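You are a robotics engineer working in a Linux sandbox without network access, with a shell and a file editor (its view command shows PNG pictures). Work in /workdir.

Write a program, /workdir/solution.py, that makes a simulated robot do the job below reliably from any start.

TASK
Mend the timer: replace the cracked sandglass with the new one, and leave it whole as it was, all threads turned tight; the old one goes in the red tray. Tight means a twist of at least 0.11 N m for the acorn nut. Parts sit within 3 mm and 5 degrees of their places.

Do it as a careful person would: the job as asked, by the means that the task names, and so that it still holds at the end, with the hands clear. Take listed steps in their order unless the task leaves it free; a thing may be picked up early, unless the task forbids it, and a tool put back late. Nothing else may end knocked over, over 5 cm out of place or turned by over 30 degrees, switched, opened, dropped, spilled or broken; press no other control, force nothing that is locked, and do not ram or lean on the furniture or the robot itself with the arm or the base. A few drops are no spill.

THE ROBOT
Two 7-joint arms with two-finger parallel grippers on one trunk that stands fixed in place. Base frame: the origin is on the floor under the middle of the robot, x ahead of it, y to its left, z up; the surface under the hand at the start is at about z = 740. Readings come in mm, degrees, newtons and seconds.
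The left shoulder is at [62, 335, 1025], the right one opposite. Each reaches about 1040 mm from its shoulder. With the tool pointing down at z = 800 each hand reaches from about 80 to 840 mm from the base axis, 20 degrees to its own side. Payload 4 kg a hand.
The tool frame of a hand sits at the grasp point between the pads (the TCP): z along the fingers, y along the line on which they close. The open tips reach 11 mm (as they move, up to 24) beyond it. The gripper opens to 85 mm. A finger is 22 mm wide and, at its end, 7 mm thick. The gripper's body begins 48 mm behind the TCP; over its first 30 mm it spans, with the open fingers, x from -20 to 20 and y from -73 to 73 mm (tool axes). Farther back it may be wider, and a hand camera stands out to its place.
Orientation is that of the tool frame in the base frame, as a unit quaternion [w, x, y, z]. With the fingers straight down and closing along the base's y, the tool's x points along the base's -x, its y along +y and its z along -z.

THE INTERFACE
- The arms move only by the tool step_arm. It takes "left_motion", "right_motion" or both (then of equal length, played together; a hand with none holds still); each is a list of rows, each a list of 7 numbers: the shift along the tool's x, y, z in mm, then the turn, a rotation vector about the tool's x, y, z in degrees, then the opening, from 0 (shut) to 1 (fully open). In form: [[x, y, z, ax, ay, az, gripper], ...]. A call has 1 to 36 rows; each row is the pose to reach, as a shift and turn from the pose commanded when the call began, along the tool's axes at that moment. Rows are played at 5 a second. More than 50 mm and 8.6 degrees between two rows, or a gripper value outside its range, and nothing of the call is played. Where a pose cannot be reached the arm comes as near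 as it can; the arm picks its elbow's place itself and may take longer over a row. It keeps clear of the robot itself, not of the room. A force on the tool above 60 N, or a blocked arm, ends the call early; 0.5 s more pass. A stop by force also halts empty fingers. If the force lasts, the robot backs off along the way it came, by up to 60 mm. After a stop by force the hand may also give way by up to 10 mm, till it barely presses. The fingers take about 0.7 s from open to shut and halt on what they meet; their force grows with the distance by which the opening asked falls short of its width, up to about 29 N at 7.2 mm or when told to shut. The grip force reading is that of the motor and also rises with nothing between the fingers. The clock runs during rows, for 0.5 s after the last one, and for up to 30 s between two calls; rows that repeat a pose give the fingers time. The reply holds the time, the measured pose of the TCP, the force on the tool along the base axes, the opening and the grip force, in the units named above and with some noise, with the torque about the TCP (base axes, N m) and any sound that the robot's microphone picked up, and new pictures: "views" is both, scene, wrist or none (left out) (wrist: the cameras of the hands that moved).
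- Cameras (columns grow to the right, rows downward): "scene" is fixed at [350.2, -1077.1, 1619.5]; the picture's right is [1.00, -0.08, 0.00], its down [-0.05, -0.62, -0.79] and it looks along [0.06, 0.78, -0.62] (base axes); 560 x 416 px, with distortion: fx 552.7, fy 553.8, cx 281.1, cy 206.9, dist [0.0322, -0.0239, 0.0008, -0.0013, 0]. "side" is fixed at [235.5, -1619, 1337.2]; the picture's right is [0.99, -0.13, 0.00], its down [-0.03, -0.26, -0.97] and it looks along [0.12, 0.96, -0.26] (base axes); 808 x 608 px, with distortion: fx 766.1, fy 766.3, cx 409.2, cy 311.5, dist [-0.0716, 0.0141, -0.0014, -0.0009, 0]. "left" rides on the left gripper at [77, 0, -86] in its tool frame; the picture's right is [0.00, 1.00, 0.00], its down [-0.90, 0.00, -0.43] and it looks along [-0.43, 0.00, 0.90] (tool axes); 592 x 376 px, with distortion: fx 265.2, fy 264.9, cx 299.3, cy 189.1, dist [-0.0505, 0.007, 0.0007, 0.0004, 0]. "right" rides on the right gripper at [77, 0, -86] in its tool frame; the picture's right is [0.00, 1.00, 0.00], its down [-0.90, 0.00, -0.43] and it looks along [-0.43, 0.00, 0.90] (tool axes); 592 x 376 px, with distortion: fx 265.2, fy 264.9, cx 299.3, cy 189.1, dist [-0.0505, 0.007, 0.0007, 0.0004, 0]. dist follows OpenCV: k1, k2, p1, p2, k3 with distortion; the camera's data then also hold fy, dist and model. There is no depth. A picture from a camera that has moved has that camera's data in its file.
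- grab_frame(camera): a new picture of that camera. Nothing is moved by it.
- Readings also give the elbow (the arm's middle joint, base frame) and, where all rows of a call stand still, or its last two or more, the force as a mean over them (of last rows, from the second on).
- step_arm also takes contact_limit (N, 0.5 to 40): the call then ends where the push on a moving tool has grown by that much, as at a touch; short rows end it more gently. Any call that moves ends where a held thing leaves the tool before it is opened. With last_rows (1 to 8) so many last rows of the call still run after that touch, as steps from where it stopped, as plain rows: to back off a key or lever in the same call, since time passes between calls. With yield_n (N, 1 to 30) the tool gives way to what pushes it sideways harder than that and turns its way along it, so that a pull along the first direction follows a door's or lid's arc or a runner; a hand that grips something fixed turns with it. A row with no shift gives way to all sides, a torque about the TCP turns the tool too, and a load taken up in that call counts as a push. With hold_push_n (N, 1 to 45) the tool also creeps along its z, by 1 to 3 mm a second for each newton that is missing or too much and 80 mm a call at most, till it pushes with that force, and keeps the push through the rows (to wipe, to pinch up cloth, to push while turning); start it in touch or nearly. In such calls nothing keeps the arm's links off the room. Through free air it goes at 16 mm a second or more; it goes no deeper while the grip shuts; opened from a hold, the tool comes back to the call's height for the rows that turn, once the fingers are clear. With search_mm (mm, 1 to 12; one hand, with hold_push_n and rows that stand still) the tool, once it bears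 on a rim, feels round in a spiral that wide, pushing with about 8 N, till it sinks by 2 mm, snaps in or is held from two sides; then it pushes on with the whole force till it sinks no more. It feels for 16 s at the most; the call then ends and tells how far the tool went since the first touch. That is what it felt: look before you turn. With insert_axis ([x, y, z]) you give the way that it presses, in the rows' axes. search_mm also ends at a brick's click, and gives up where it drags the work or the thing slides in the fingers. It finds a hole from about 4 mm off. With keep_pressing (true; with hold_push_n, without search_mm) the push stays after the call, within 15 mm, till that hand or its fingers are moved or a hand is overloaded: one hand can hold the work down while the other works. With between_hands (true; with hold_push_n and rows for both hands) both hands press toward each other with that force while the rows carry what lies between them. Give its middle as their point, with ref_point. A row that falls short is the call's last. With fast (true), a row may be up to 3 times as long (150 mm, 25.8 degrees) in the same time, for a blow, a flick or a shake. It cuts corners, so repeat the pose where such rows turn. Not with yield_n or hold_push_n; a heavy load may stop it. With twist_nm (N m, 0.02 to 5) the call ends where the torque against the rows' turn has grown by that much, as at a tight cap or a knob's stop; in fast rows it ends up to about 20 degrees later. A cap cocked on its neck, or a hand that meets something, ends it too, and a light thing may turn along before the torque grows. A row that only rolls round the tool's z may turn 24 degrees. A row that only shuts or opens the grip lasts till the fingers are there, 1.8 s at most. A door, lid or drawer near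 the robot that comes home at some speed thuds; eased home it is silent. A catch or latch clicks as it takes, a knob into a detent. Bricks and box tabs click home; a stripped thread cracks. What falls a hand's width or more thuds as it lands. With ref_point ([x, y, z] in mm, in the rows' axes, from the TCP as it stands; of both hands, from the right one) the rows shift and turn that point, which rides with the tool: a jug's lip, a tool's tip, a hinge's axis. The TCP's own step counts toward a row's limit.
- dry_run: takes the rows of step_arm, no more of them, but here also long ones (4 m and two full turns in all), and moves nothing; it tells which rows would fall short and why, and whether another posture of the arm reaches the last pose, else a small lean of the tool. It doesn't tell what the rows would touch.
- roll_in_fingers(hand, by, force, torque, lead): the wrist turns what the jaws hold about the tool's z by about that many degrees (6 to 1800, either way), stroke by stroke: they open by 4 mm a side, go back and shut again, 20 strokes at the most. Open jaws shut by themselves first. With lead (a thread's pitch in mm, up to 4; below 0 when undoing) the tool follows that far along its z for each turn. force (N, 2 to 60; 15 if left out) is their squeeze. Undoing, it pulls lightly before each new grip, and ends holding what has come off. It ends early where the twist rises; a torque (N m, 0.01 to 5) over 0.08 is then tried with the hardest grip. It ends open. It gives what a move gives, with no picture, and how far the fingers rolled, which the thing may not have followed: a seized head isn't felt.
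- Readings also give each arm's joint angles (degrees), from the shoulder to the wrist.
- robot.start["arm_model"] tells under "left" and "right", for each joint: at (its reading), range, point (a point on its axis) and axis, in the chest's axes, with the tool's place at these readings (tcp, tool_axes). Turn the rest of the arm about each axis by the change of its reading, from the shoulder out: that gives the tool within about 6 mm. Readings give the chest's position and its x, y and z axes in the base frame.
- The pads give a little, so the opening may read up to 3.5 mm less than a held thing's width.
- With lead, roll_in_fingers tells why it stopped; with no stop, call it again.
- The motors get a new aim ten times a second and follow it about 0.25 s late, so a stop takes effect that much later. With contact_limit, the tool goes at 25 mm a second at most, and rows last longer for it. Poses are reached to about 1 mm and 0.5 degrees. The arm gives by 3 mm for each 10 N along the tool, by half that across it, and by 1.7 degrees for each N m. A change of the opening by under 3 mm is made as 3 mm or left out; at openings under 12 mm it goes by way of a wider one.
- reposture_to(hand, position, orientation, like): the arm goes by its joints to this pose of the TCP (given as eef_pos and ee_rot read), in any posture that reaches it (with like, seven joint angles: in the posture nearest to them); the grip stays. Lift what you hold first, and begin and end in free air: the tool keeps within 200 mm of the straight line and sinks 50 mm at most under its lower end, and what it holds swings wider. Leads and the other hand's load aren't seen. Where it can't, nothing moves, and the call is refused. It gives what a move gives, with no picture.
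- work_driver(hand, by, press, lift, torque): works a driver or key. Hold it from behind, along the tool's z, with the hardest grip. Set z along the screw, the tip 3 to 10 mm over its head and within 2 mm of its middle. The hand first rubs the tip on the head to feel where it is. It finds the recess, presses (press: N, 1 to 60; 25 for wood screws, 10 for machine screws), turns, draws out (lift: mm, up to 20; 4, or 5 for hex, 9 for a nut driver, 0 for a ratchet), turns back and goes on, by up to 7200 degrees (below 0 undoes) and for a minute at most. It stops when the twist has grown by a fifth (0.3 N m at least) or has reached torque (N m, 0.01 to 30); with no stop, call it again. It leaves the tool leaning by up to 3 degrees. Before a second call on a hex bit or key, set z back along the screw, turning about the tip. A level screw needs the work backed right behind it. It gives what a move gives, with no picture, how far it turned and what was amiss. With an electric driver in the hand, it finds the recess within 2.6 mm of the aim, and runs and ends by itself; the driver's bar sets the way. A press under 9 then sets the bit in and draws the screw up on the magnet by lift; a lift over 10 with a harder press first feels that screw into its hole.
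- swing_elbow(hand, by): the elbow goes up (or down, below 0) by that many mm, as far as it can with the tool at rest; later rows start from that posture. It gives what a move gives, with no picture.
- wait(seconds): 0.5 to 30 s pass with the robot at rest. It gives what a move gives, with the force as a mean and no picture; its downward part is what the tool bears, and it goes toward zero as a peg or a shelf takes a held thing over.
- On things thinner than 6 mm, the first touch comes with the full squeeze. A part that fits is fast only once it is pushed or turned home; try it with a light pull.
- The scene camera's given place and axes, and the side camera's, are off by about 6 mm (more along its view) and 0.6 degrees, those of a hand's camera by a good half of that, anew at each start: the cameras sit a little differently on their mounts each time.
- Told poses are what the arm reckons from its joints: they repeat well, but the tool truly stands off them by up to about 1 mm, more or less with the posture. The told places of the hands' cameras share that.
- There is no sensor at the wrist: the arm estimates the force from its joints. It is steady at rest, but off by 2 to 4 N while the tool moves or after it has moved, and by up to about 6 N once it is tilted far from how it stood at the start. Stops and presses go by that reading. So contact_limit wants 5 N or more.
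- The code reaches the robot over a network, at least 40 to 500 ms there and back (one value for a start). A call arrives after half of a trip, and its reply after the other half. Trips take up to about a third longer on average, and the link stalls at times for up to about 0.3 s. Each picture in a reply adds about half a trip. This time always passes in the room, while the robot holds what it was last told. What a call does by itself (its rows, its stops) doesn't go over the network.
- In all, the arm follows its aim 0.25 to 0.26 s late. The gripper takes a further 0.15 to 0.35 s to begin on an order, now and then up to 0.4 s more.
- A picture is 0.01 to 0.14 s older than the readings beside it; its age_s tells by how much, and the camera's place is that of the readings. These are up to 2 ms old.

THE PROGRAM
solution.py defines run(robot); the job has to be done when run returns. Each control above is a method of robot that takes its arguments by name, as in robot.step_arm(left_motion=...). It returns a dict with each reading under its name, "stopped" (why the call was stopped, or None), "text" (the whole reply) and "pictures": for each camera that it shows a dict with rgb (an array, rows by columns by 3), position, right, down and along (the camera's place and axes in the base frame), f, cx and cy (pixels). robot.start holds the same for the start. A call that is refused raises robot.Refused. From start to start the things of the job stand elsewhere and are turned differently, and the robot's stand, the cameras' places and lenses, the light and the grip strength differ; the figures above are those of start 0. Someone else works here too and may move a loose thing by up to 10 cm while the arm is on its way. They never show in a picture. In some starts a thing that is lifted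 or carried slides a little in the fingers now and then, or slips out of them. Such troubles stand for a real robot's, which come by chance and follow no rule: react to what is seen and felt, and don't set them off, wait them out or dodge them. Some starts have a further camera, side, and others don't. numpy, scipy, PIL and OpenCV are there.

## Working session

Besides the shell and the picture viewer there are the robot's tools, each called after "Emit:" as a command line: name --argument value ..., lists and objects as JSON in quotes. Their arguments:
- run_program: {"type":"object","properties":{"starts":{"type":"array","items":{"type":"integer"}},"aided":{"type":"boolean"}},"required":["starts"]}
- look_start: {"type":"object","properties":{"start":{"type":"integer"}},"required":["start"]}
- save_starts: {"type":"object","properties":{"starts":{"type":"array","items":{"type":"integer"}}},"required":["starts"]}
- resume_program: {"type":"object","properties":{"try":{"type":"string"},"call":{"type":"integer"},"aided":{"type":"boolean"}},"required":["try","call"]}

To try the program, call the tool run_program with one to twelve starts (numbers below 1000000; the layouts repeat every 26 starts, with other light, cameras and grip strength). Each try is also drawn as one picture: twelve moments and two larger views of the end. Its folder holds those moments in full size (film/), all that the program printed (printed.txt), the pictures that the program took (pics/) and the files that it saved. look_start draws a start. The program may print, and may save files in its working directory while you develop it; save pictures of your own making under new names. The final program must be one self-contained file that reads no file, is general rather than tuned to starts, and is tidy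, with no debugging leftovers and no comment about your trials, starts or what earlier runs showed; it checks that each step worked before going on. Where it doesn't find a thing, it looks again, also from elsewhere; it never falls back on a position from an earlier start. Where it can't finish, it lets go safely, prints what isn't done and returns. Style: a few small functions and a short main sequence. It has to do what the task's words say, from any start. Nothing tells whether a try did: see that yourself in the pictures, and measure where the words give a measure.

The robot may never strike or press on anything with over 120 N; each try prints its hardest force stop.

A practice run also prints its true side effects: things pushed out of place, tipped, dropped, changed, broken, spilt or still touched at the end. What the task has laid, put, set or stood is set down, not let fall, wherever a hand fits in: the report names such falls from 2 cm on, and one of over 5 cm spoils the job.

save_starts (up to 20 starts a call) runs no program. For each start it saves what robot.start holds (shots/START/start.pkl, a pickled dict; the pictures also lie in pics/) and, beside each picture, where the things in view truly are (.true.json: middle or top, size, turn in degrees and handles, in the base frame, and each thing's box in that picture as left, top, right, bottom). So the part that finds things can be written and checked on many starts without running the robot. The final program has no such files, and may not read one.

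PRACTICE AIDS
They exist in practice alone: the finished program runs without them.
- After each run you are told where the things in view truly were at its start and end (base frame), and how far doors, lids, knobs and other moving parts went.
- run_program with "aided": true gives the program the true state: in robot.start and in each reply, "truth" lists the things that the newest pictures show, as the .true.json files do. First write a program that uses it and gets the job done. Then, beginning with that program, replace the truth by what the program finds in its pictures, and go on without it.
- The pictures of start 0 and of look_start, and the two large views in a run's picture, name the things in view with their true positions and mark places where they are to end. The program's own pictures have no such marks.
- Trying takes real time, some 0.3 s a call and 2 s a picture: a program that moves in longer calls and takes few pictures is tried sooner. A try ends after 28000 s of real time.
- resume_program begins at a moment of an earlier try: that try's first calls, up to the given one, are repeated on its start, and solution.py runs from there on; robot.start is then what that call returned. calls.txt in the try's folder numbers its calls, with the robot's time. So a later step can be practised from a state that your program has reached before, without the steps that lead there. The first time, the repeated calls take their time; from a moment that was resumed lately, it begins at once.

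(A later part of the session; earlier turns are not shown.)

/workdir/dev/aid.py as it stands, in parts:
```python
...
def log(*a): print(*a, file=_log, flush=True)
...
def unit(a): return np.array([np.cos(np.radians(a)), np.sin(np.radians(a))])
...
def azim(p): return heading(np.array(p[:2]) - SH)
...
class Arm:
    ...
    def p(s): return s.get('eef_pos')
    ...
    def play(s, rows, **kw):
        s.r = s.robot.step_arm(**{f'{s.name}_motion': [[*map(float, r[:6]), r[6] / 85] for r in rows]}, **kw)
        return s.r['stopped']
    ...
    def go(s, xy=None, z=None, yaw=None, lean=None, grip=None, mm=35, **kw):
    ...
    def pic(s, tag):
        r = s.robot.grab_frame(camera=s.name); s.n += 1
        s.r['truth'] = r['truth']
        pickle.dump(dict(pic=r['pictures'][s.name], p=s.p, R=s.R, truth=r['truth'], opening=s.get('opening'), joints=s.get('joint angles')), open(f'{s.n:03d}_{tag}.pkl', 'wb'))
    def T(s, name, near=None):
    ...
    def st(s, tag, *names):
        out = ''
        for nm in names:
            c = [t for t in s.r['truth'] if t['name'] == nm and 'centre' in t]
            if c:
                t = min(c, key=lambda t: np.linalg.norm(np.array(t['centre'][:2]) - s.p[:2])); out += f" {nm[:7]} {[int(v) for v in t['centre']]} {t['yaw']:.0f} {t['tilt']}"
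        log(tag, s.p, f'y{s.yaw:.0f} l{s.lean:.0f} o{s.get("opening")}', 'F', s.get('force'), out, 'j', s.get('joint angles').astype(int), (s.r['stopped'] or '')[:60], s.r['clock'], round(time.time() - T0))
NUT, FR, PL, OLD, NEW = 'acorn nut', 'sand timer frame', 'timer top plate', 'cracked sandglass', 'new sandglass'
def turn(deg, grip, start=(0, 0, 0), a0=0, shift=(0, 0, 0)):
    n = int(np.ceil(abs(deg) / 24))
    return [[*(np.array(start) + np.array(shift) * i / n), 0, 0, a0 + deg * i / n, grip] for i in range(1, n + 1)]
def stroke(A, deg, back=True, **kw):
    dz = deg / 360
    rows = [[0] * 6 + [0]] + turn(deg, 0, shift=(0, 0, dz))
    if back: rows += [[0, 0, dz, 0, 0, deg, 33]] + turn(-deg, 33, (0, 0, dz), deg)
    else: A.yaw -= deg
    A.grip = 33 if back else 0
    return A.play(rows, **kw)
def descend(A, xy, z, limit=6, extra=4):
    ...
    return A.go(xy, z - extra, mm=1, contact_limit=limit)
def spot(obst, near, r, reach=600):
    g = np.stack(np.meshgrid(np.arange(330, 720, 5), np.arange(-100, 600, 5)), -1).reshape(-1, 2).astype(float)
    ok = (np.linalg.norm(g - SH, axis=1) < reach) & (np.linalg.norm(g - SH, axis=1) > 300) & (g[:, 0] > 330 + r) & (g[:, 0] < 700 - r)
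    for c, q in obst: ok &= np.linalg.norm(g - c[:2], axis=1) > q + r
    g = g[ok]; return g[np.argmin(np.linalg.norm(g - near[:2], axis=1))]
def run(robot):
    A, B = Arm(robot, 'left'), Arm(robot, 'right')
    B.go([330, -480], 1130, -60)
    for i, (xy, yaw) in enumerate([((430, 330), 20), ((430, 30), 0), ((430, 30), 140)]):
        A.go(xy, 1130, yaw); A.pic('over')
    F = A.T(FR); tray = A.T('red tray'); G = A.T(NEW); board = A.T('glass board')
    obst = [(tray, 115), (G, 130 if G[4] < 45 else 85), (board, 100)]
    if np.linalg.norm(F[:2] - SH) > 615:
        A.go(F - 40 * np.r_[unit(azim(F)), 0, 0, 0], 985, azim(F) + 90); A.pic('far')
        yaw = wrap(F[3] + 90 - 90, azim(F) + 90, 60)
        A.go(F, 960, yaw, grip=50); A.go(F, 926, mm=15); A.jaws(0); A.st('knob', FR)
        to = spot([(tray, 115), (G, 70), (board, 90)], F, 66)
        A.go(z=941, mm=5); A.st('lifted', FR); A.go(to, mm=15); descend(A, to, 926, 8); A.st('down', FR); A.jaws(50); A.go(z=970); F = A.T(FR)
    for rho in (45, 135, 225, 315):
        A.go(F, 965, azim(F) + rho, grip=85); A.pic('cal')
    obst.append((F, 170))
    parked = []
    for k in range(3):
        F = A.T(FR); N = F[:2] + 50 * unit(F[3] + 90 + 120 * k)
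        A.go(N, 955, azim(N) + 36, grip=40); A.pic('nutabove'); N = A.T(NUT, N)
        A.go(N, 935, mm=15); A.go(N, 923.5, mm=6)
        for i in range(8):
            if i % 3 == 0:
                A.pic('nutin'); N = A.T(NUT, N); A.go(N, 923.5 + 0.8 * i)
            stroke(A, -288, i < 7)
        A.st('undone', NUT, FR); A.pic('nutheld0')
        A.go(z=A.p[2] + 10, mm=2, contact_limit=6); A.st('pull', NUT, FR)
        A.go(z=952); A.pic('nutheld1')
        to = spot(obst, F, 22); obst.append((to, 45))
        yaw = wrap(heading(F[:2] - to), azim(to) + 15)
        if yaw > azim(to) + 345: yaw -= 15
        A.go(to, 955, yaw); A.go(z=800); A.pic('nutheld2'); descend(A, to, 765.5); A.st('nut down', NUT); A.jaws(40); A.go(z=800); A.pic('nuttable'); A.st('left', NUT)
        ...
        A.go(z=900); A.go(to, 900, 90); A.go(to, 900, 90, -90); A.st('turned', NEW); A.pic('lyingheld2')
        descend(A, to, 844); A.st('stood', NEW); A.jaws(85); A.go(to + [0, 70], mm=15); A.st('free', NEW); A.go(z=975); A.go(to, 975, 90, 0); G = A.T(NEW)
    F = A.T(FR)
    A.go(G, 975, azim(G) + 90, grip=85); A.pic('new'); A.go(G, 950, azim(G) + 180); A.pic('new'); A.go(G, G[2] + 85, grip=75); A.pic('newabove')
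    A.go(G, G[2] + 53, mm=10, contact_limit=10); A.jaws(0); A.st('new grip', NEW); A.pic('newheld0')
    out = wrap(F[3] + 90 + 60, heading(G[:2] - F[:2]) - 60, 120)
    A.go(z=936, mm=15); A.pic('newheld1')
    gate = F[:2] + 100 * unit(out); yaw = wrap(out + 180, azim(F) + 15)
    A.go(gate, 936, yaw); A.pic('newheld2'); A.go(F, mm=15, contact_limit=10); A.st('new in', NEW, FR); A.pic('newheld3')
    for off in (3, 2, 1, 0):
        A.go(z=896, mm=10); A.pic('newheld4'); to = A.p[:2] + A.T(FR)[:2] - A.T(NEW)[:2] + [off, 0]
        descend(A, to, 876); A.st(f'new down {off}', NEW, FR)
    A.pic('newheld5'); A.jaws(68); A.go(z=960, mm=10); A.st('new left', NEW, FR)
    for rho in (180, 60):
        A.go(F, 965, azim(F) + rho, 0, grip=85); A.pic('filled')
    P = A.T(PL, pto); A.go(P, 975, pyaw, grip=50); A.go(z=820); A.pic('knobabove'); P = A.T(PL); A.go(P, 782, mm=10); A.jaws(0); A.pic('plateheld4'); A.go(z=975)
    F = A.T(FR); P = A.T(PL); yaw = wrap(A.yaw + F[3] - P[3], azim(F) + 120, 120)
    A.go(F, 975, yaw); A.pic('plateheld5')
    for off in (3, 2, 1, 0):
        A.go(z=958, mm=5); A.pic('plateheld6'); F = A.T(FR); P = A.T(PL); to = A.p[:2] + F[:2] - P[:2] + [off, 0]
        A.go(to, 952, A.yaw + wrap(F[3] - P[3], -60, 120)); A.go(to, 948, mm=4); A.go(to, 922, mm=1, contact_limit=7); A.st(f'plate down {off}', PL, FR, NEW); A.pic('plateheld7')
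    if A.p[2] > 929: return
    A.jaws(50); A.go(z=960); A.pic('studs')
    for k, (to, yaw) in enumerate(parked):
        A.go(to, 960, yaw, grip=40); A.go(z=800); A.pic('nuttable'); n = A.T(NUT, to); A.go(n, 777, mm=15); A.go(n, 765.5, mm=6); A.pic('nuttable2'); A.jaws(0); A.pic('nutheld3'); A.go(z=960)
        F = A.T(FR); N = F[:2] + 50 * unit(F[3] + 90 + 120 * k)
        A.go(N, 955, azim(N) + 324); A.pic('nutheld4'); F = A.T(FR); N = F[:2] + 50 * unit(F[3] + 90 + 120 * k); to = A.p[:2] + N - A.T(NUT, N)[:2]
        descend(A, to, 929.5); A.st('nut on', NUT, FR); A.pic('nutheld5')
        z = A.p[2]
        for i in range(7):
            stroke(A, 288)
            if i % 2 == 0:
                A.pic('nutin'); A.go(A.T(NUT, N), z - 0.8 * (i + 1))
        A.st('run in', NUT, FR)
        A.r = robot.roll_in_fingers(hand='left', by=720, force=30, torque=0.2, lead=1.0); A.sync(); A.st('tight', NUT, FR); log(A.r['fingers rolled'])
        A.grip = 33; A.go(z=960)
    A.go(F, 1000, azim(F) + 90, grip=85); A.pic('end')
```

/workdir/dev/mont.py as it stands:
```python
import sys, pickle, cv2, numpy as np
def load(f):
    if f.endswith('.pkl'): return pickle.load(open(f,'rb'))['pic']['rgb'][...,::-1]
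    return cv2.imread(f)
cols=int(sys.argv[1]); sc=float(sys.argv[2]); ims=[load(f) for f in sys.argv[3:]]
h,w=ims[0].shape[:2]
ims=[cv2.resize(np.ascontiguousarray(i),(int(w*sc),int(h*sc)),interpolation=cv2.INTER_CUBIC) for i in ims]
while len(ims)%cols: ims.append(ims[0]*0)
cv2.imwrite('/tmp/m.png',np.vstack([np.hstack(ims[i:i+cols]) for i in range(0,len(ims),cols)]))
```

View /tmp/m.png

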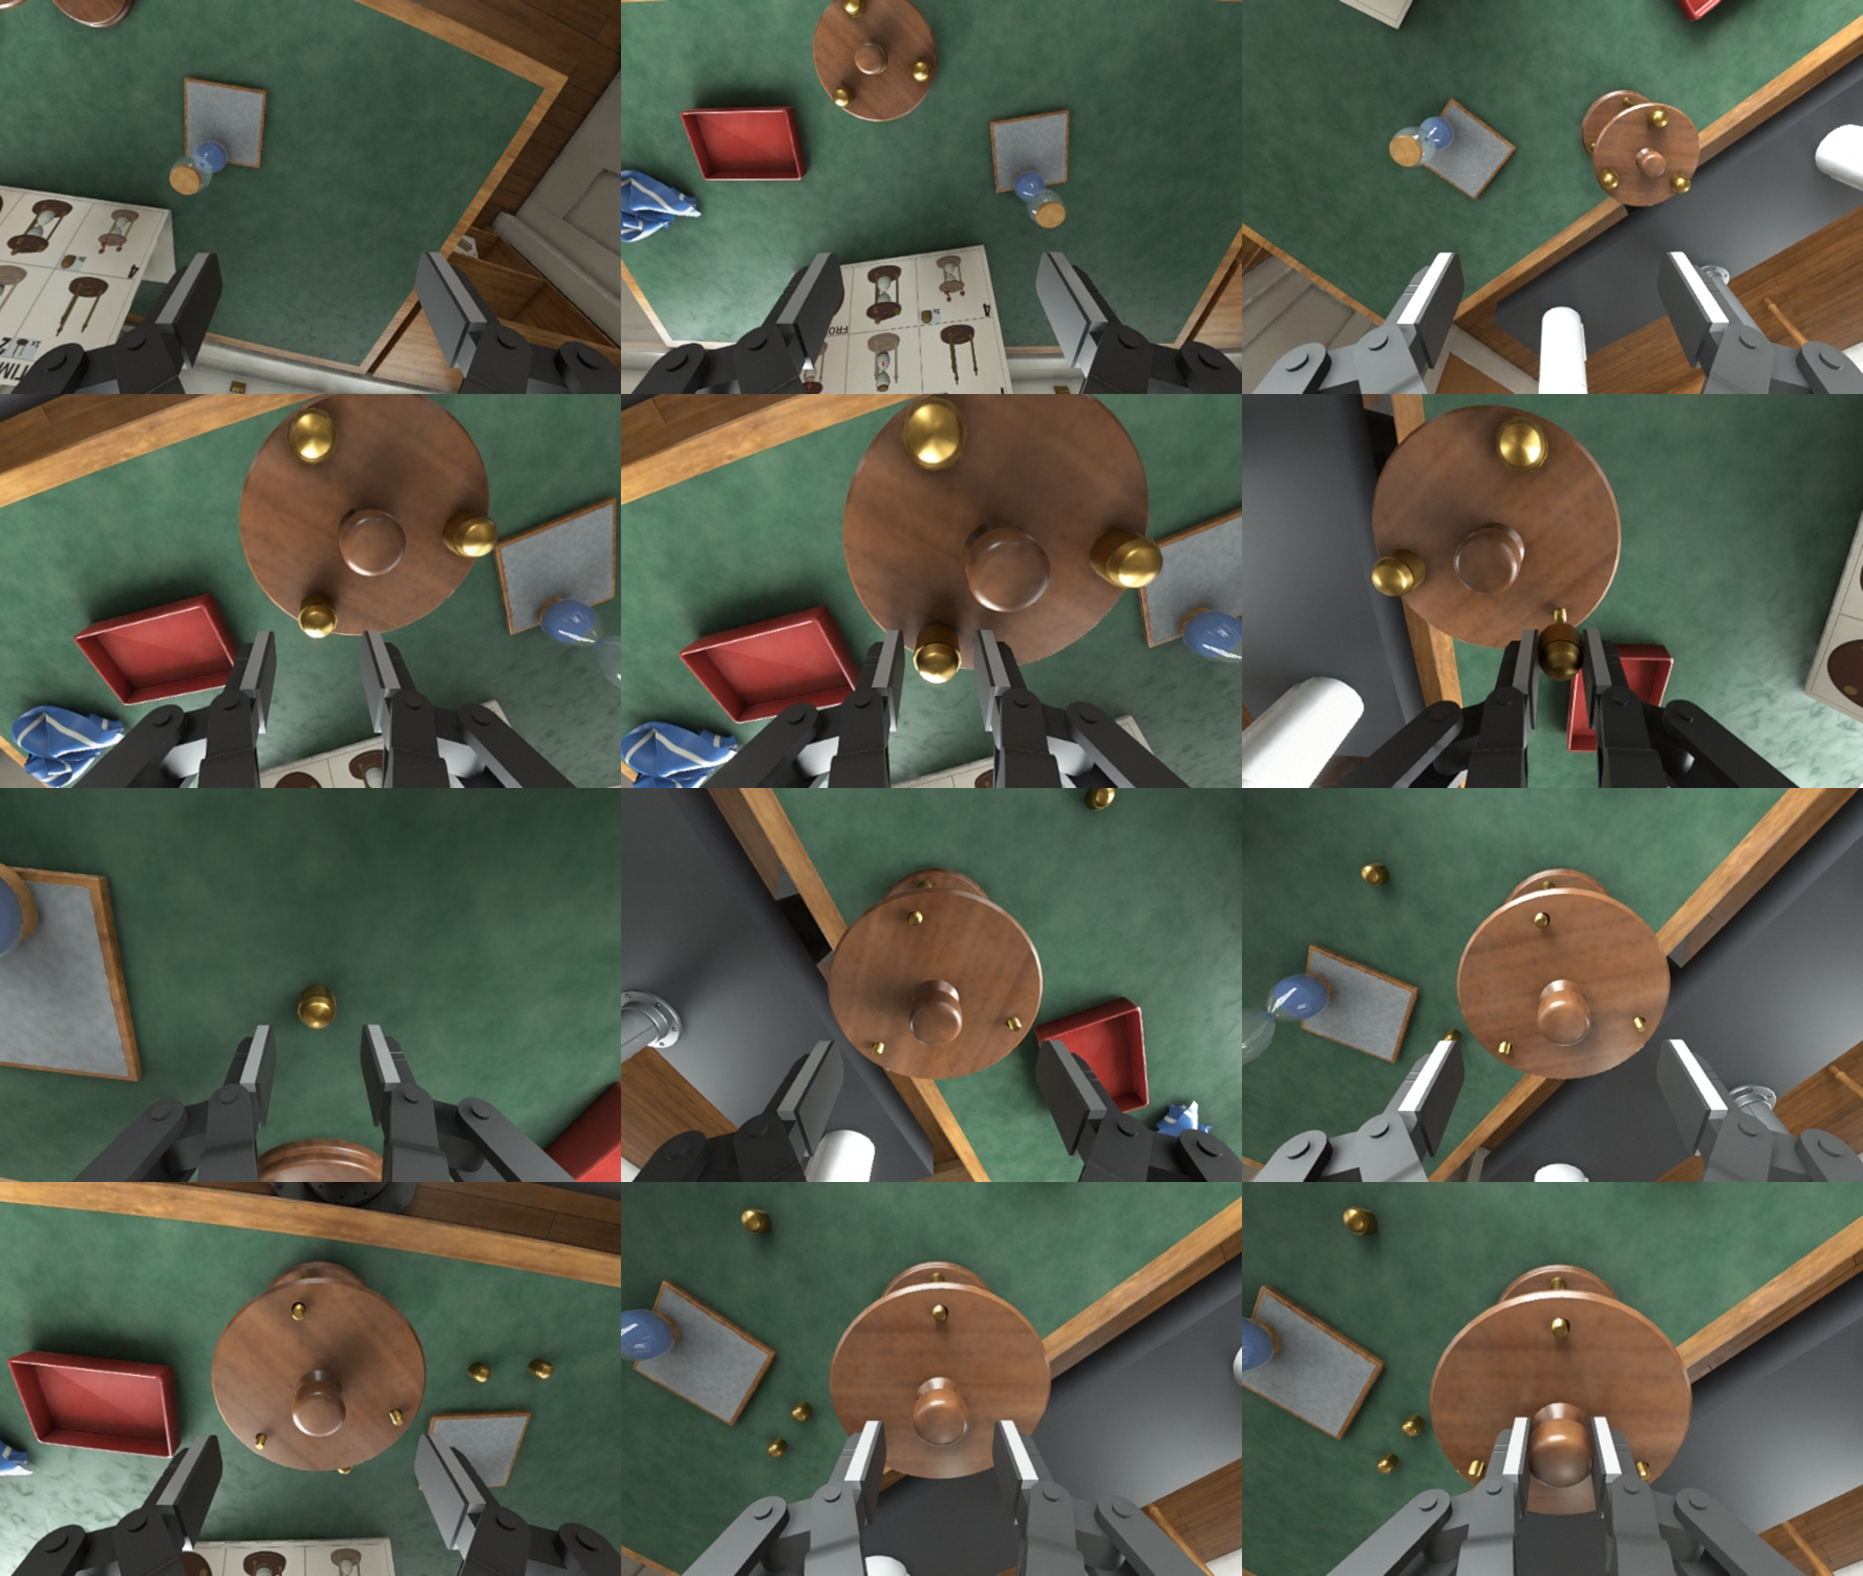

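```bash
cd /workdir; d=runs/008_start0; python3 dev/mont.py 3 1.05 $d/03[7-9]*.pkl $d/040*.pkl $d/04[2356]*.pkl $d/050*.pkl $d/05[4679]*.pkl $d/07[23]*.pkl
```

```text
(no output)
```

View /tmp/m.png

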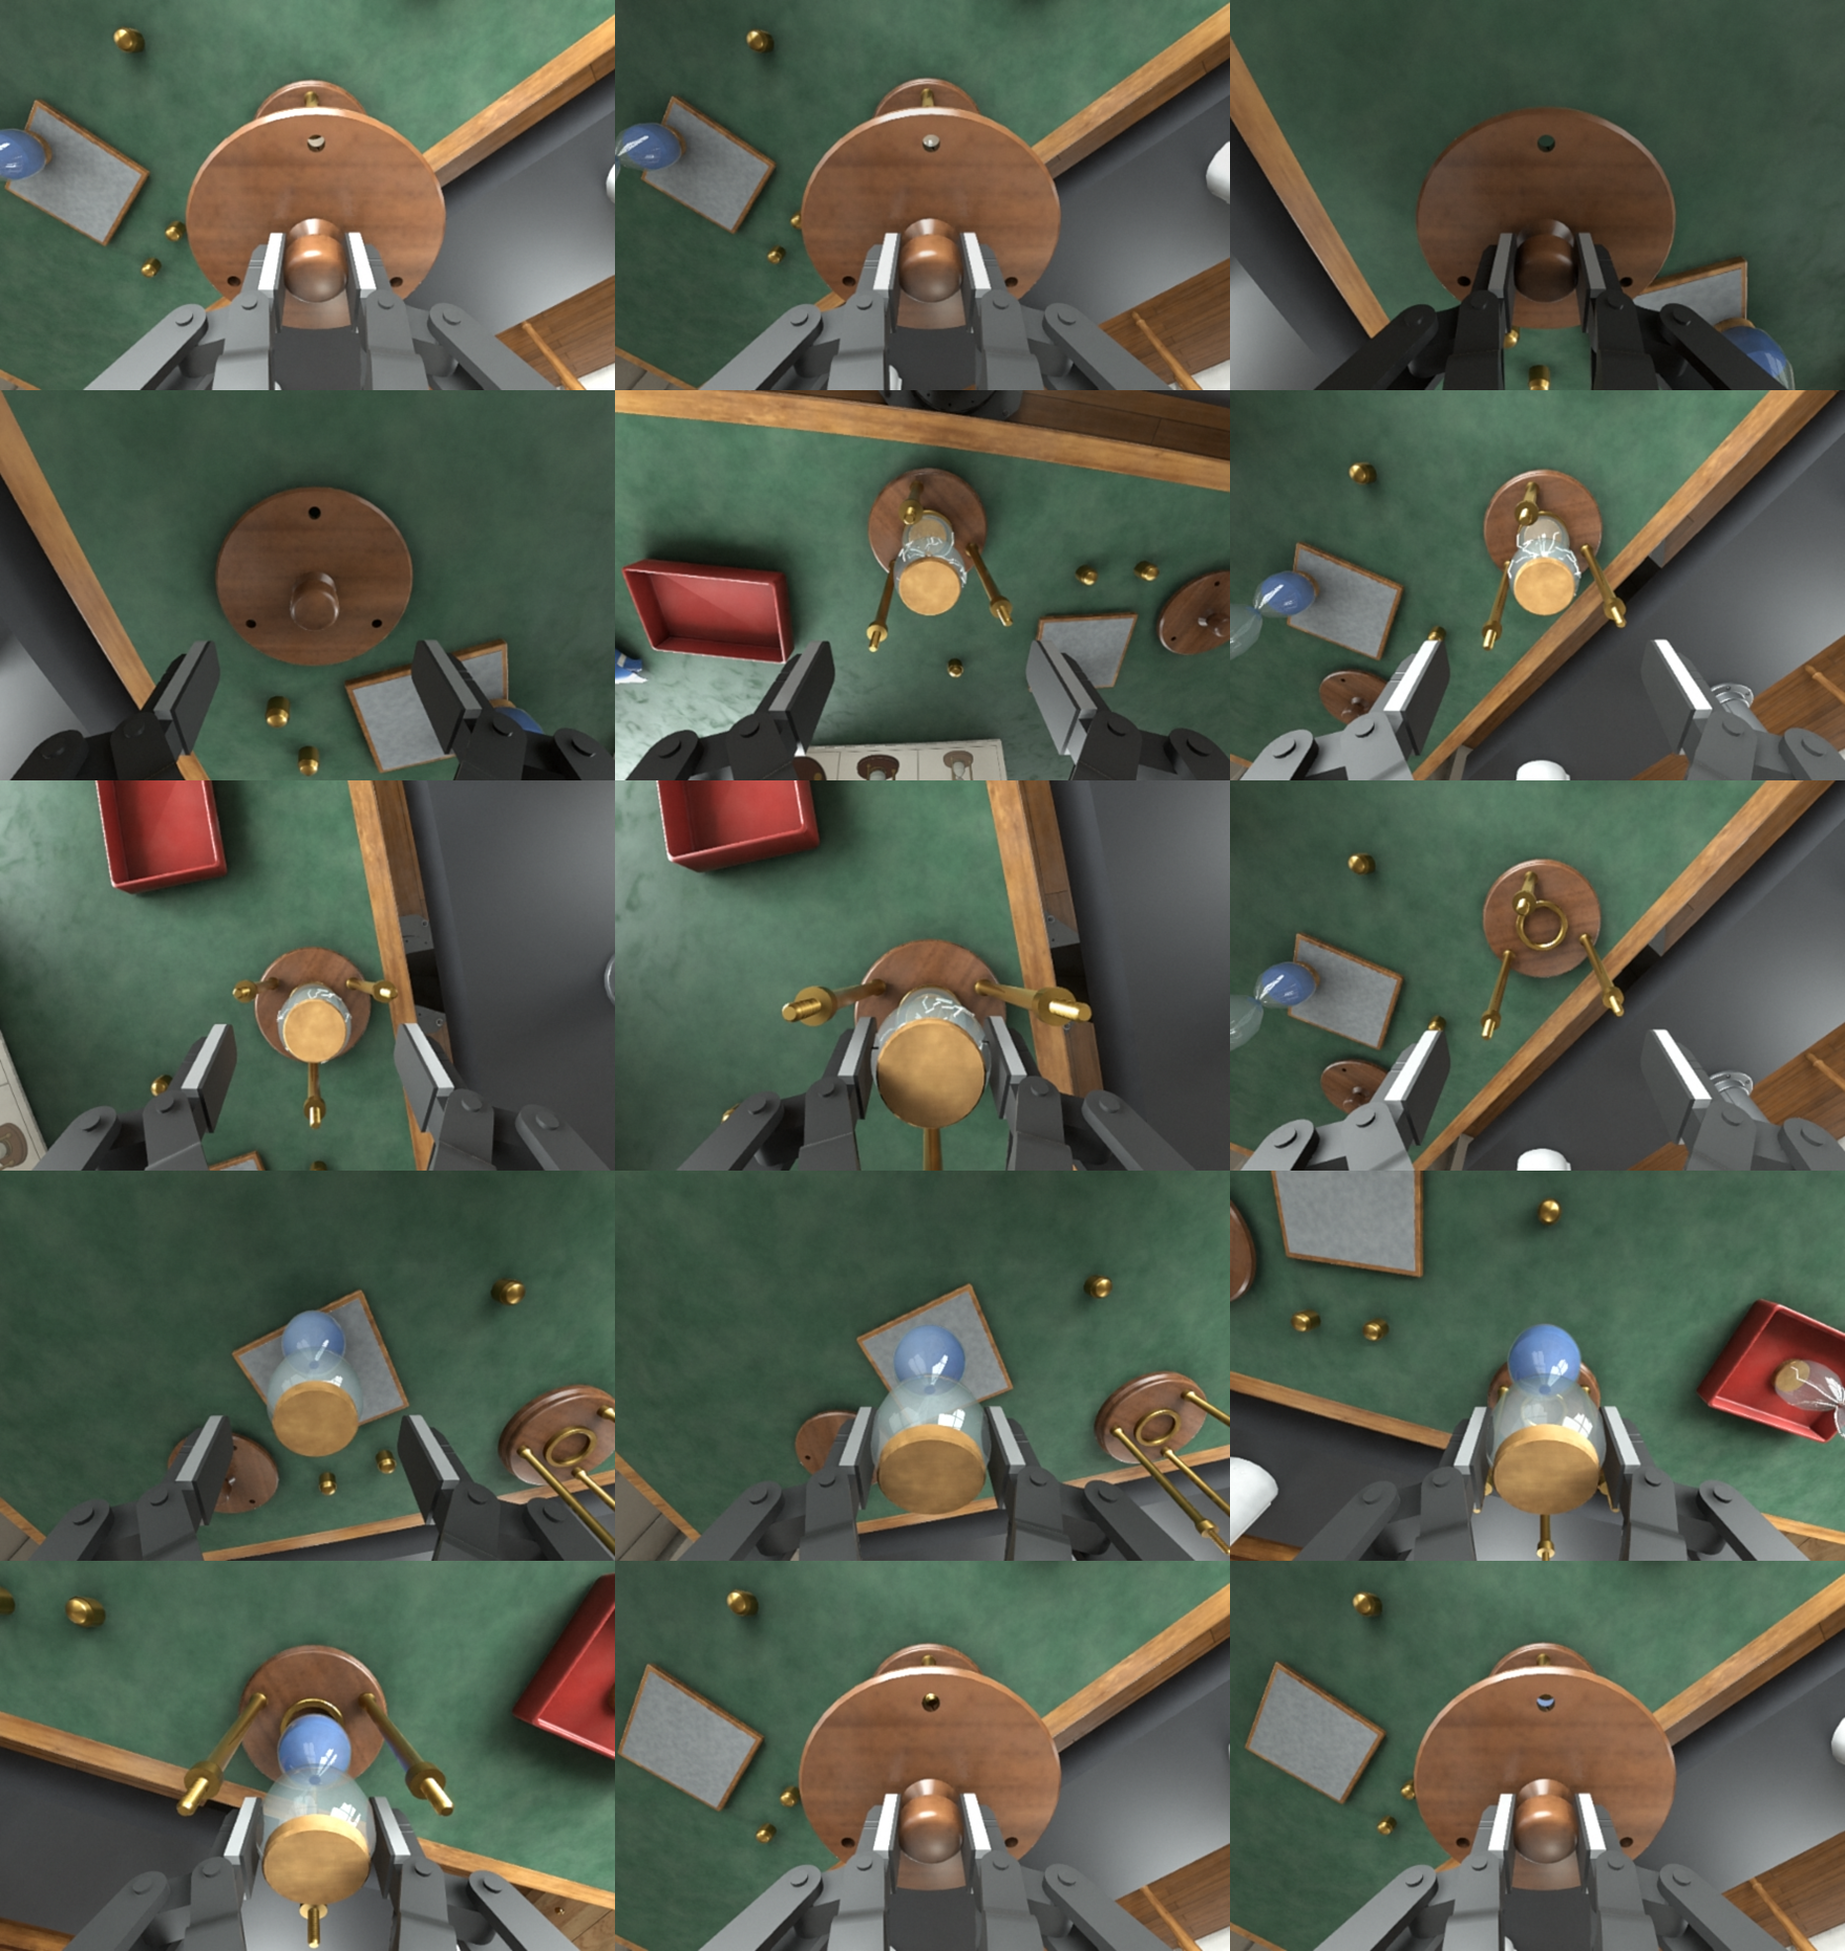

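```bash
cd /workdir; python3 - <<'E'
s=open('dev/aid.py').read()
s=s.replace("""        A.go(xy, 1130, yaw); A.pic('over')
    F = A.T(FR); tray = A.T('red tray'); G = A.T(NEW); board = A.T('glass board')
""","""        A.go(xy, 1130, yaw); A.pic('over'); seen += A.r['truth']
    A.r['truth'] = seen
    F = A.T(FR); tray = A.T('red tray'); G = A.T(NEW); board = A.T('glass board')
""").replace("    B.go([330, -480], 1130, -60)\n","    B.go([330, -480], 1130, -60); seen = list(robot.start['truth'])\n")
s=s.replace("[((430, 330), 20), ((430, 30), 0), ((430, 30), 140)]","[((480, 330), 20), ((480, -50), 0)]")
s=s.replace("""    n = int(np.ceil(abs(deg) / 24))""","""    n = int(np.ceil(abs(deg) / RATE[0] - 1e-6))""").replace("def turn(","RATE = [24]\ndef turn(")
s=s.replace("""    if back: rows += [[0, 0, dz, 0, 0, deg, 33]] + turn(-deg, 33, (0, 0, dz), deg)
    else: A.yaw -= deg
    A.grip = 33 if back else 0
    return A.play(rows, **kw)""","""    A.play(rows, **kw); A.yaw -= deg; A.grip = 0; A.st(' s', NUT, FR)
    if back:
        A.play([[0] * 6 + [33]] + turn(-deg, 33)); A.yaw += deg; A.grip = 33; A.st(' b', NUT, FR)""")
s=s.replace("        F = A.T(FR); N = F[:2] + 50 * unit(F[3] + 90 + 120 * k)\n        A.go(N, 955, azim(N) + 36","        RATE[0] = (24, 14.4, 9.6)[k]\n        F = A.T(FR); N = F[:2] + 50 * unit(F[3] + 90 + 120 * k)\n        A.go(N, 955, azim(N) + 36")
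s=s.replace("A.pic('nutin'); N = A.T(NUT, N); A.go(N, 923.5 + 0.8 * i)","A.pic('nutin')")
s=s.replace("A.pic('nutin'); A.go(A.T(NUT, N), z - 0.8 * (i + 1))","A.pic('nutin')")
s=s.replace("""    for off in (3, 2, 1, 0):
        A.go(z=896""","""    for off in (3.5, 0):
        A.go(z=896""").replace("A.st(f'new down {off}', NEW, FR)\n","A.st(f'new down {off}', NEW, FR)\n        if A.p[2] > 878.5: search(A, 'new', NEW, FR)\n")
s=s.replace("    for off in (3, 2, 1, 0):\n        A.go(z=958","    for off in (2.5, 0):\n        A.go(z=958").replace("A.pic('plateheld7')\n","A.pic('plateheld7')\n        if A.p[2] > 929: search(A, 'plate', PL, FR, NEW)\n")
s=s.replace("to = A.p[:2] + N - A.T(NUT, N)[:2]\n","to = A.p[:2] + N - A.T(NUT, N)[:2] + (0, 0, 2.5)[k] * unit(37)\n        RATE[0] = (24, 14.4, 14.4)[k]\n")
s=s.replace("        z = A.p[2]\n","        if A.p[2] > 930.5: search(A, 'nut', NUT, FR)\n        if A.p[2] > 930.5: return\n")
s=s.replace("def spot(","""def search(A, tag, *names):
    A.play([[0] * 6 + [0]] * 2, hold_push_n=5, search_mm=4); A.st(tag + ' searched', *names); log('   >>', ' | '.join(l for l in A.r['text'].split('\\n') if not l.startswith(('left','right_','chest'))))
def spot(""")
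s=s.replace("A.go(F, 975, yaw); A.pic('plateheld5')","A.go(F[:2] + 120 * unit(yaw + 90), 975, yaw); A.pic('plateside'); A.go(F, 975, yaw); A.pic('plateheld5')")
s=s.replace("A.go(gate, 936, yaw); A.pic('newheld2')","A.go(gate, 936, yaw); A.pic('newheld2')")
open('dev/aid.py','w').write(s)
E
cp dev/aid.py solution.py; python3 -m py_compile solution.py
```

```text
(no output)
```

Emit:
run_program --starts '[3,4,9,16,18,21,24]' --aided true

```text
start 3: the program crashed; ended at 403 s after 111 calls; force stops 0; side effects: none; picture: runs/009_start3/film.png
truly, at the start (base frame, mm): sand timer frame middle [545.0, 46.0, 823.0], turned -142.0 degrees; new sandglass middle [419.0, 290.0, 813.0], turned 127.0 degrees; timer top plate middle [545.0, 46.0, 904.0], turned -142.0 degrees; acorn nut middle [576.0, 7.0, 909.0], turned -142.0 degrees; acorn nut middle [563.0, 93.0, 909.0], turned -142.0 degrees; acorn nut middle [496.0, 39.0, 909.0], turned -142.0 degrees; cracked sandglass middle [545.0, 46.0, 823.0], turned -142.0 degrees; red tray top [448.0, -200.0, 744.0], turned -80.0 degrees; glass board middle [485.0, 319.0, 744.0], turned -107.0 degrees; red tray middle [448.0, -200.0, 755.0], turned -80.0 degrees
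truly, at the end (base frame, mm): sand timer frame middle [518.0, 11.0, 823.0], turned -153.0 degrees; new sandglass middle [419.0, 290.0, 813.0], turned 127.0 degrees; timer top plate middle [518.0, 11.0, 904.0], turned -153.0 degrees; acorn nut middle [370.0, 124.0, 751.0], turned 33.0 degrees; acorn nut middle [599.0, 229.0, 751.0], turned -42.0 degrees; acorn nut middle [468.0, 14.0, 913.0], turned -89.0 degrees; cracked sandglass middle [519.0, 12.0, 823.0], turned -145.0 degrees; red tray top [448.0, -200.0, 744.0], turned -80.0 degrees; red tray middle [448.0, -200.0, 755.0], turned -80.0 degrees; glass board middle [485.0, 319.0, 744.0], turned -107.0 degrees; sand timer leaflet middle [795.0, 198.0, 873.0], turned -95.0 degrees
Traceback (most recent call last):
  File "solution.py", line 109, in run
    A.go(z=A.p[2] + 10, mm=2, contact_limit=6); A.st('pull', NUT, FR)
    ~~~~^^^^^^^^^^^^^^^^^^^^^^^^^^^^^^^^^^^^^^
  File "solution.py", line 35, in go
    st = s.play(rows, **kw)
  File "solution.py", line 22, in play
    s.r = s.robot.step_arm(**{f'{s.name}_motion': [[*map(float, r[:6]), r[6] / 85] for r in rows]}, **kw)
          ~~~~~~~~~~~~~~~~^^^^^^^^^^^^^^^^^^^^^^^^^^^^^^^^^^^^^^^^^^^^^^^^^^^^^^^^^^^^^^^^^^^^^^^^^^^^^^^
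Refused: row 1 steps farther than a row can; nothing moved

start 4: the program ran to its end; ended at 1041 s after 370 calls; force stops 0; side effects: none; picture: runs/009_start4/film.png
truly, at the start (base frame, mm): sand timer frame middle [599.0, 76.0, 823.0], turned -100.0 degrees; new sandglass middle [329.0, 328.0, 765.0], turned -99.0 degrees; timer top plate middle [599.0, 76.0, 904.0], turned -100.0 degrees; acorn nut middle [649.0, 67.0, 909.0], turned -100.0 degrees; acorn nut middle [583.0, 123.0, 909.0], turned -100.0 degrees; acorn nut middle [567.0, 38.0, 909.0], turned -100.0 degrees; cracked sandglass middle [599.0, 76.0, 823.0], turned -100.0 degrees; red tray top [437.0, -210.0, 744.0], turned -107.0 degrees; glass board middle [487.0, 255.0, 744.0], turned -88.0 degrees; red tray middle [437.0, -210.0, 755.0], turned -107.0 degrees
truly, at the end (base frame, mm): sand timer frame middle [597.0, 68.0, 823.0], turned -109.0 degrees; new sandglass middle [597.0, 68.0, 823.0], turned 65.0 degrees; timer top plate middle [596.0, 69.0, 904.0], turned -108.0 degrees; acorn nut middle [644.0, 53.0, 909.0], turned 27.0 degrees; acorn nut middle [587.0, 117.0, 909.0], turned 25.0 degrees; acorn nut middle [559.0, 35.0, 909.0], turned 31.0 degrees; cracked sandglass middle [436.0, -210.0, 809.0], turned -86.0 degrees; red tray top [437.0, -210.0, 744.0], turned -107.0 degrees; sand timer leaflet middle [848.0, -31.0, 873.0], turned -85.0 degrees; glass board middle [487.0, 255.0, 744.0], turned -88.0 degrees; red tray middle [437.0, -210.0, 755.0], turned -107.0 degrees

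start 9: the program crashed; ended at 365 s after 112 calls; force stops 0; side effects: none; picture: runs/009_start9/film.png
truly, at the start (base frame, mm): sand timer frame middle [452.0, -37.0, 823.0], turned -159.0 degrees; new sandglass middle [616.0, 195.0, 813.0], turned -19.0 degrees; timer top plate middle [451.0, -37.0, 904.0], turned -159.0 degrees; acorn nut middle [470.0, -84.0, 909.0], turned -159.0 degrees; acorn nut middle [483.0, 2.0, 909.0], turned -159.0 degrees; acorn nut middle [402.0, -29.0, 909.0], turned -159.0 degrees; cracked sandglass middle [452.0, -37.0, 823.0], turned -159.0 degrees; red tray top [538.0, -280.0, 744.0], turned -88.0 degrees; red tray middle [538.0, -280.0, 755.0], turned -88.0 degrees
truly, at the end (base frame, mm): sand timer frame middle [424.0, -75.0, 823.0], turned -161.0 degrees; new sandglass middle [616.0, 195.0, 813.0], turned -19.0 degrees; timer top plate middle [423.0, -76.0, 904.0], turned -161.0 degrees; acorn nut middle [451.0, 153.0, 751.0], turned -26.0 degrees; acorn nut middle [367.0, 133.0, 751.0], turned 1.0 degrees; acorn nut middle [375.0, -65.0, 913.0], turned 34.0 degrees; cracked sandglass middle [502.0, -111.0, 774.0], turned -94.0 degrees; red tray top [538.0, -280.0, 744.0], turned -88.0 degrees; red tray middle [538.0, -280.0, 755.0], turned -88.0 degrees; glass board middle [566.0, 198.0, 744.0], turned -90.0 degrees
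Traceback (most recent call last):
  File "solution.py", line 109, in run
    A.go(z=A.p[2] + 10, mm=2, contact_limit=6); A.st('pull', NUT, FR)
    ~~~~^^^^^^^^^^^^^^^^^^^^^^^^^^^^^^^^^^^^^^
  File "solution.py", line 35, in go
    st = s.play(rows, **kw)
  File "solution.py", line 22, in play
    s.r = s.robot.step_arm(**{f'{s.name}_motion': [[*map(float, r[:6]), r[6] / 85] for r in rows]}, **kw)
          ~~~~~~~~~~~~~~~~^^^^^^^^^^^^^^^^^^^^^^^^^^^^^^^^^^^^^^^^^^^^^^^^^^^^^^^^^^^^^^^^^^^^^^^^^^^^^^^
Refused: row 1 steps farther than a row can; nothing moved

start 16: the program ran to its end; ended at 1030 s after 383 calls; force stops 0; side effects: none; picture: runs/009_start16/film.png
truly, at the start (base frame, mm): sand timer frame middle [633.0, -16.0, 823.0], turned -84.0 degrees; new sandglass middle [489.0, 102.0, 765.0], turned 13.0 degrees; timer top plate middle [633.0, -16.0, 904.0], turned -84.0 degrees; acorn nut middle [683.0, -10.0, 909.0], turned -84.0 degrees; acorn nut middle [604.0, 25.0, 909.0], turned -84.0 degrees; acorn nut middle [613.0, -61.0, 909.0], turned -84.0 degrees; cracked sandglass middle [633.0, -16.0, 823.0], turned -84.0 degrees; red tray top [511.0, -237.0, 744.0], turned -129.0 degrees; red tray middle [511.0, -237.0, 755.0], turned -129.0 degrees; glass board middle [500.0, 260.0, 744.0], turned -83.0 degrees; duster middle [647.0, -496.0, 763.0], its own corners [[703.0, -487.0, 741.0], [651.0, -584.0, 747.0], [606.0, -582.0, 741.0], [663.0, -388.0, 749.0]], 19% lying open
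truly, at the end (base frame, mm): sand timer frame middle [525.0, -42.0, 823.0], turned -91.0 degrees; new sandglass middle [526.0, -41.0, 823.0], turned -12.0 degrees; timer top plate middle [526.0, -42.0, 904.0], turned 29.0 degrees; acorn nut middle [575.0, -42.0, 909.0], turned 39.0 degrees; acorn nut middle [501.0, 2.0, 909.0], turned 41.0 degrees; acorn nut middle [500.0, -85.0, 911.0], turned 8.0 degrees; cracked sandglass middle [511.0, -237.0, 809.0], turned -83.0 degrees; red tray top [511.0, -237.0, 744.0], turned -129.0 degrees; red tray middle [511.0, -237.0, 755.0], turned -129.0 degrees; sand timer leaflet middle [853.0, 79.0, 873.0], turned -95.0 degrees; glass board middle [500.0, 260.0, 744.0], turned -83.0 degrees

start 18: the program crashed; ended at 147 s after 42 calls; force stops 0; side effects: timer nut is still touched; picture: runs/009_start18/film.png
truly, at the start (base frame, mm): sand timer frame middle [627.0, 154.0, 823.0], turned -69.0 degrees; new sandglass middle [385.0, 380.0, 765.0], turned -103.0 degrees; timer top plate middle [627.0, 154.0, 904.0], turned -69.0 degrees; acorn nut middle [674.0, 171.0, 909.0], turned -69.0 degrees; acorn nut middle [589.0, 186.0, 909.0], turned -69.0 degrees; acorn nut middle [619.0, 105.0, 909.0], turned -69.0 degrees; cracked sandglass middle [627.0, 154.0, 823.0], turned -69.0 degrees; red tray top [538.0, -145.0, 744.0], turned -76.0 degrees
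truly, at the end (base frame, mm): sand timer frame middle [631.0, 154.0, 823.0], turned -70.0 degrees; new sandglass middle [385.0, 380.0, 765.0], turned -103.0 degrees; timer top plate middle [631.0, 154.0, 904.0], turned -70.0 degrees; acorn nut middle [553.0, 64.0, 938.0], turned -104.0 degrees; acorn nut middle [593.0, 186.0, 909.0], turned -70.0 degrees; acorn nut middle [622.0, 105.0, 909.0], turned -70.0 degrees; cracked sandglass middle [631.0, 154.0, 823.0], turned -70.0 degrees; red tray top [538.0, -145.0, 744.0], turned -76.0 degrees; red tray middle [538.0, -145.0, 755.0], turned -76.0 degrees; glass board middle [539.0, 340.0, 744.0], turned -96.0 degrees; sand timer leaflet middle [889.0, 174.0, 873.0], turned -76.0 degrees
Traceback (most recent call last):
  File "solution.py", line 114, in run
    A.go(to, 955, yaw); A.go(z=800); A.pic('nutheld2'); descend(A, to, 765.5); A.st('nut down', NUT); A.jaws(40); A.go(z=800); A.pic('nuttable'); A.st('left', NUT)
                        ~~~~^^^^^^^
  File "solution.py", line 35, in go
    st = s.play(rows, **kw)
  File "solution.py", line 22, in play
    s.r = s.robot.step_arm(**{f'{s.name}_motion': [[*map(float, r[:6]), r[6] / 85] for r in rows]}, **kw)
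          ~~~~~~~~~~~~~~~~^^^^^^^^^^^^^^^^^^^^^^^^^^^^^^^^^^^^^^^^^^^^^^^^^^^^^^^^^^^^^^^^^^^^^^^^^^^^^^^
Refused: row 1 steps farther than a row can; nothing moved

start 21: the program crashed; ended at 405 s after 123 calls; force stops 0; side effects: none; picture: runs/009_start21/film.png
truly, at the start (base frame, mm): sand timer frame middle [629.0, 29.0, 823.0], turned -104.0 degrees; new sandglass middle [383.0, 270.0, 765.0], turned -81.0 degrees; timer top plate middle [629.0, 29.0, 904.0], turned -104.0 degrees; acorn nut middle [678.0, 17.0, 909.0], turned -104.0 degrees; acorn nut middle [615.0, 77.0, 909.0], turned -104.0 degrees; acorn nut middle [594.0, -7.0, 909.0], turned -104.0 degrees; cracked sandglass middle [629.0, 29.0, 823.0], turned -104.0 degrees; red tray top [493.0, -212.0, 744.0], turned -72.0 degrees; red tray middle [493.0, -212.0, 755.0], turned -72.0 degrees; glass board middle [535.0, 300.0, 744.0], turned -90.0 degrees
truly, at the end (base frame, mm): sand timer frame middle [592.0, 32.0, 823.0], turned -91.0 degrees; new sandglass middle [383.0, 270.0, 765.0], turned -81.0 degrees; timer top plate middle [592.0, 32.0, 904.0], turned -91.0 degrees; acorn nut middle [402.0, 30.0, 751.0], turned 112.0 degrees; acorn nut middle [651.0, 236.0, 751.0], turned -1.0 degrees; acorn nut middle [566.0, -11.0, 914.0], turned 73.0 degrees; cracked sandglass middle [592.0, 32.0, 823.0], turned -91.0 degrees; red tray top [493.0, -212.0, 744.0], turned -72.0 degrees; red tray middle [493.0, -212.0, 755.0], turned -72.0 degrees; sand timer leaflet middle [849.0, -35.0, 873.0], turned -83.0 degrees; glass board middle [535.0, 300.0, 744.0], turned -90.0 degrees
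Traceback (most recent call last):
  File "solution.py", line 109, in run
    A.go(z=A.p[2] + 10, mm=2, contact_limit=6); A.st('pull', NUT, FR)
    ~~~~^^^^^^^^^^^^^^^^^^^^^^^^^^^^^^^^^^^^^^
  File "solution.py", line 35, in go
    st = s.play(rows, **kw)
  File "solution.py", line 22, in play
    s.r = s.robot.step_arm(**{f'{s.name}_motion': [[*map(float, r[:6]), r[6] / 85] for r in rows]}, **kw)
          ~~~~~~~~~~~~~~~~^^^^^^^^^^^^^^^^^^^^^^^^^^^^^^^^^^^^^^^^^^^^^^^^^^^^^^^^^^^^^^^^^^^^^^^^^^^^^^^
Refused: row 1 steps farther than a row can; nothing moved

start 24: the program ran to its end; ended at 871 s after 306 calls; force stops 0; side effects: timer nut is still touched; picture: runs/009_start24/film.png
truly, at the start (base frame, mm): sand timer frame middle [692.0, 113.0, 823.0], turned -118.0 degrees; new sandglass middle [619.0, 334.0, 813.0], turned -120.0 degrees; timer top plate middle [692.0, 113.0, 904.0], turned -118.0 degrees; acorn nut middle [736.0, 90.0, 909.0], turned -118.0 degrees; acorn nut middle [690.0, 163.0, 909.0], turned -118.0 degrees; acorn nut middle [650.0, 87.0, 909.0], turned -118.0 degrees; cracked sandglass middle [692.0, 113.0, 823.0], turned -118.0 degrees; red tray top [574.0, -109.0, 744.0], turned -120.0 degrees; red tray middle [574.0, -109.0, 755.0], turned -120.0 degrees; glass board middle [565.0, 352.0, 744.0], turned -95.0 degrees
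truly, at the end (base frame, mm): sand timer frame middle [626.0, 148.0, 823.0], turned -121.0 degrees; new sandglass middle [627.0, 148.0, 823.0], turned -88.0 degrees; timer top plate middle [626.0, 148.0, 904.0], turned -121.0 degrees; acorn nut middle [669.0, 123.0, 909.0], turned 8.0 degrees; acorn nut middle [627.0, 198.0, 915.0], turned 24.0 degrees; acorn nut middle [465.0, 240.0, 751.0], turned 48.0 degrees; cracked sandglass middle [574.0, -110.0, 809.0], turned -70.0 degrees; red tray top [574.0, -109.0, 744.0], turned -120.0 degrees; glass board middle [565.0, 352.0, 744.0], turned -95.0 degrees; sand timer leaflet middle [945.0, 72.0, 873.0], turned -103.0 degrees; red tray middle [574.0, -109.0, 755.0], turned -120.0 degrees
```

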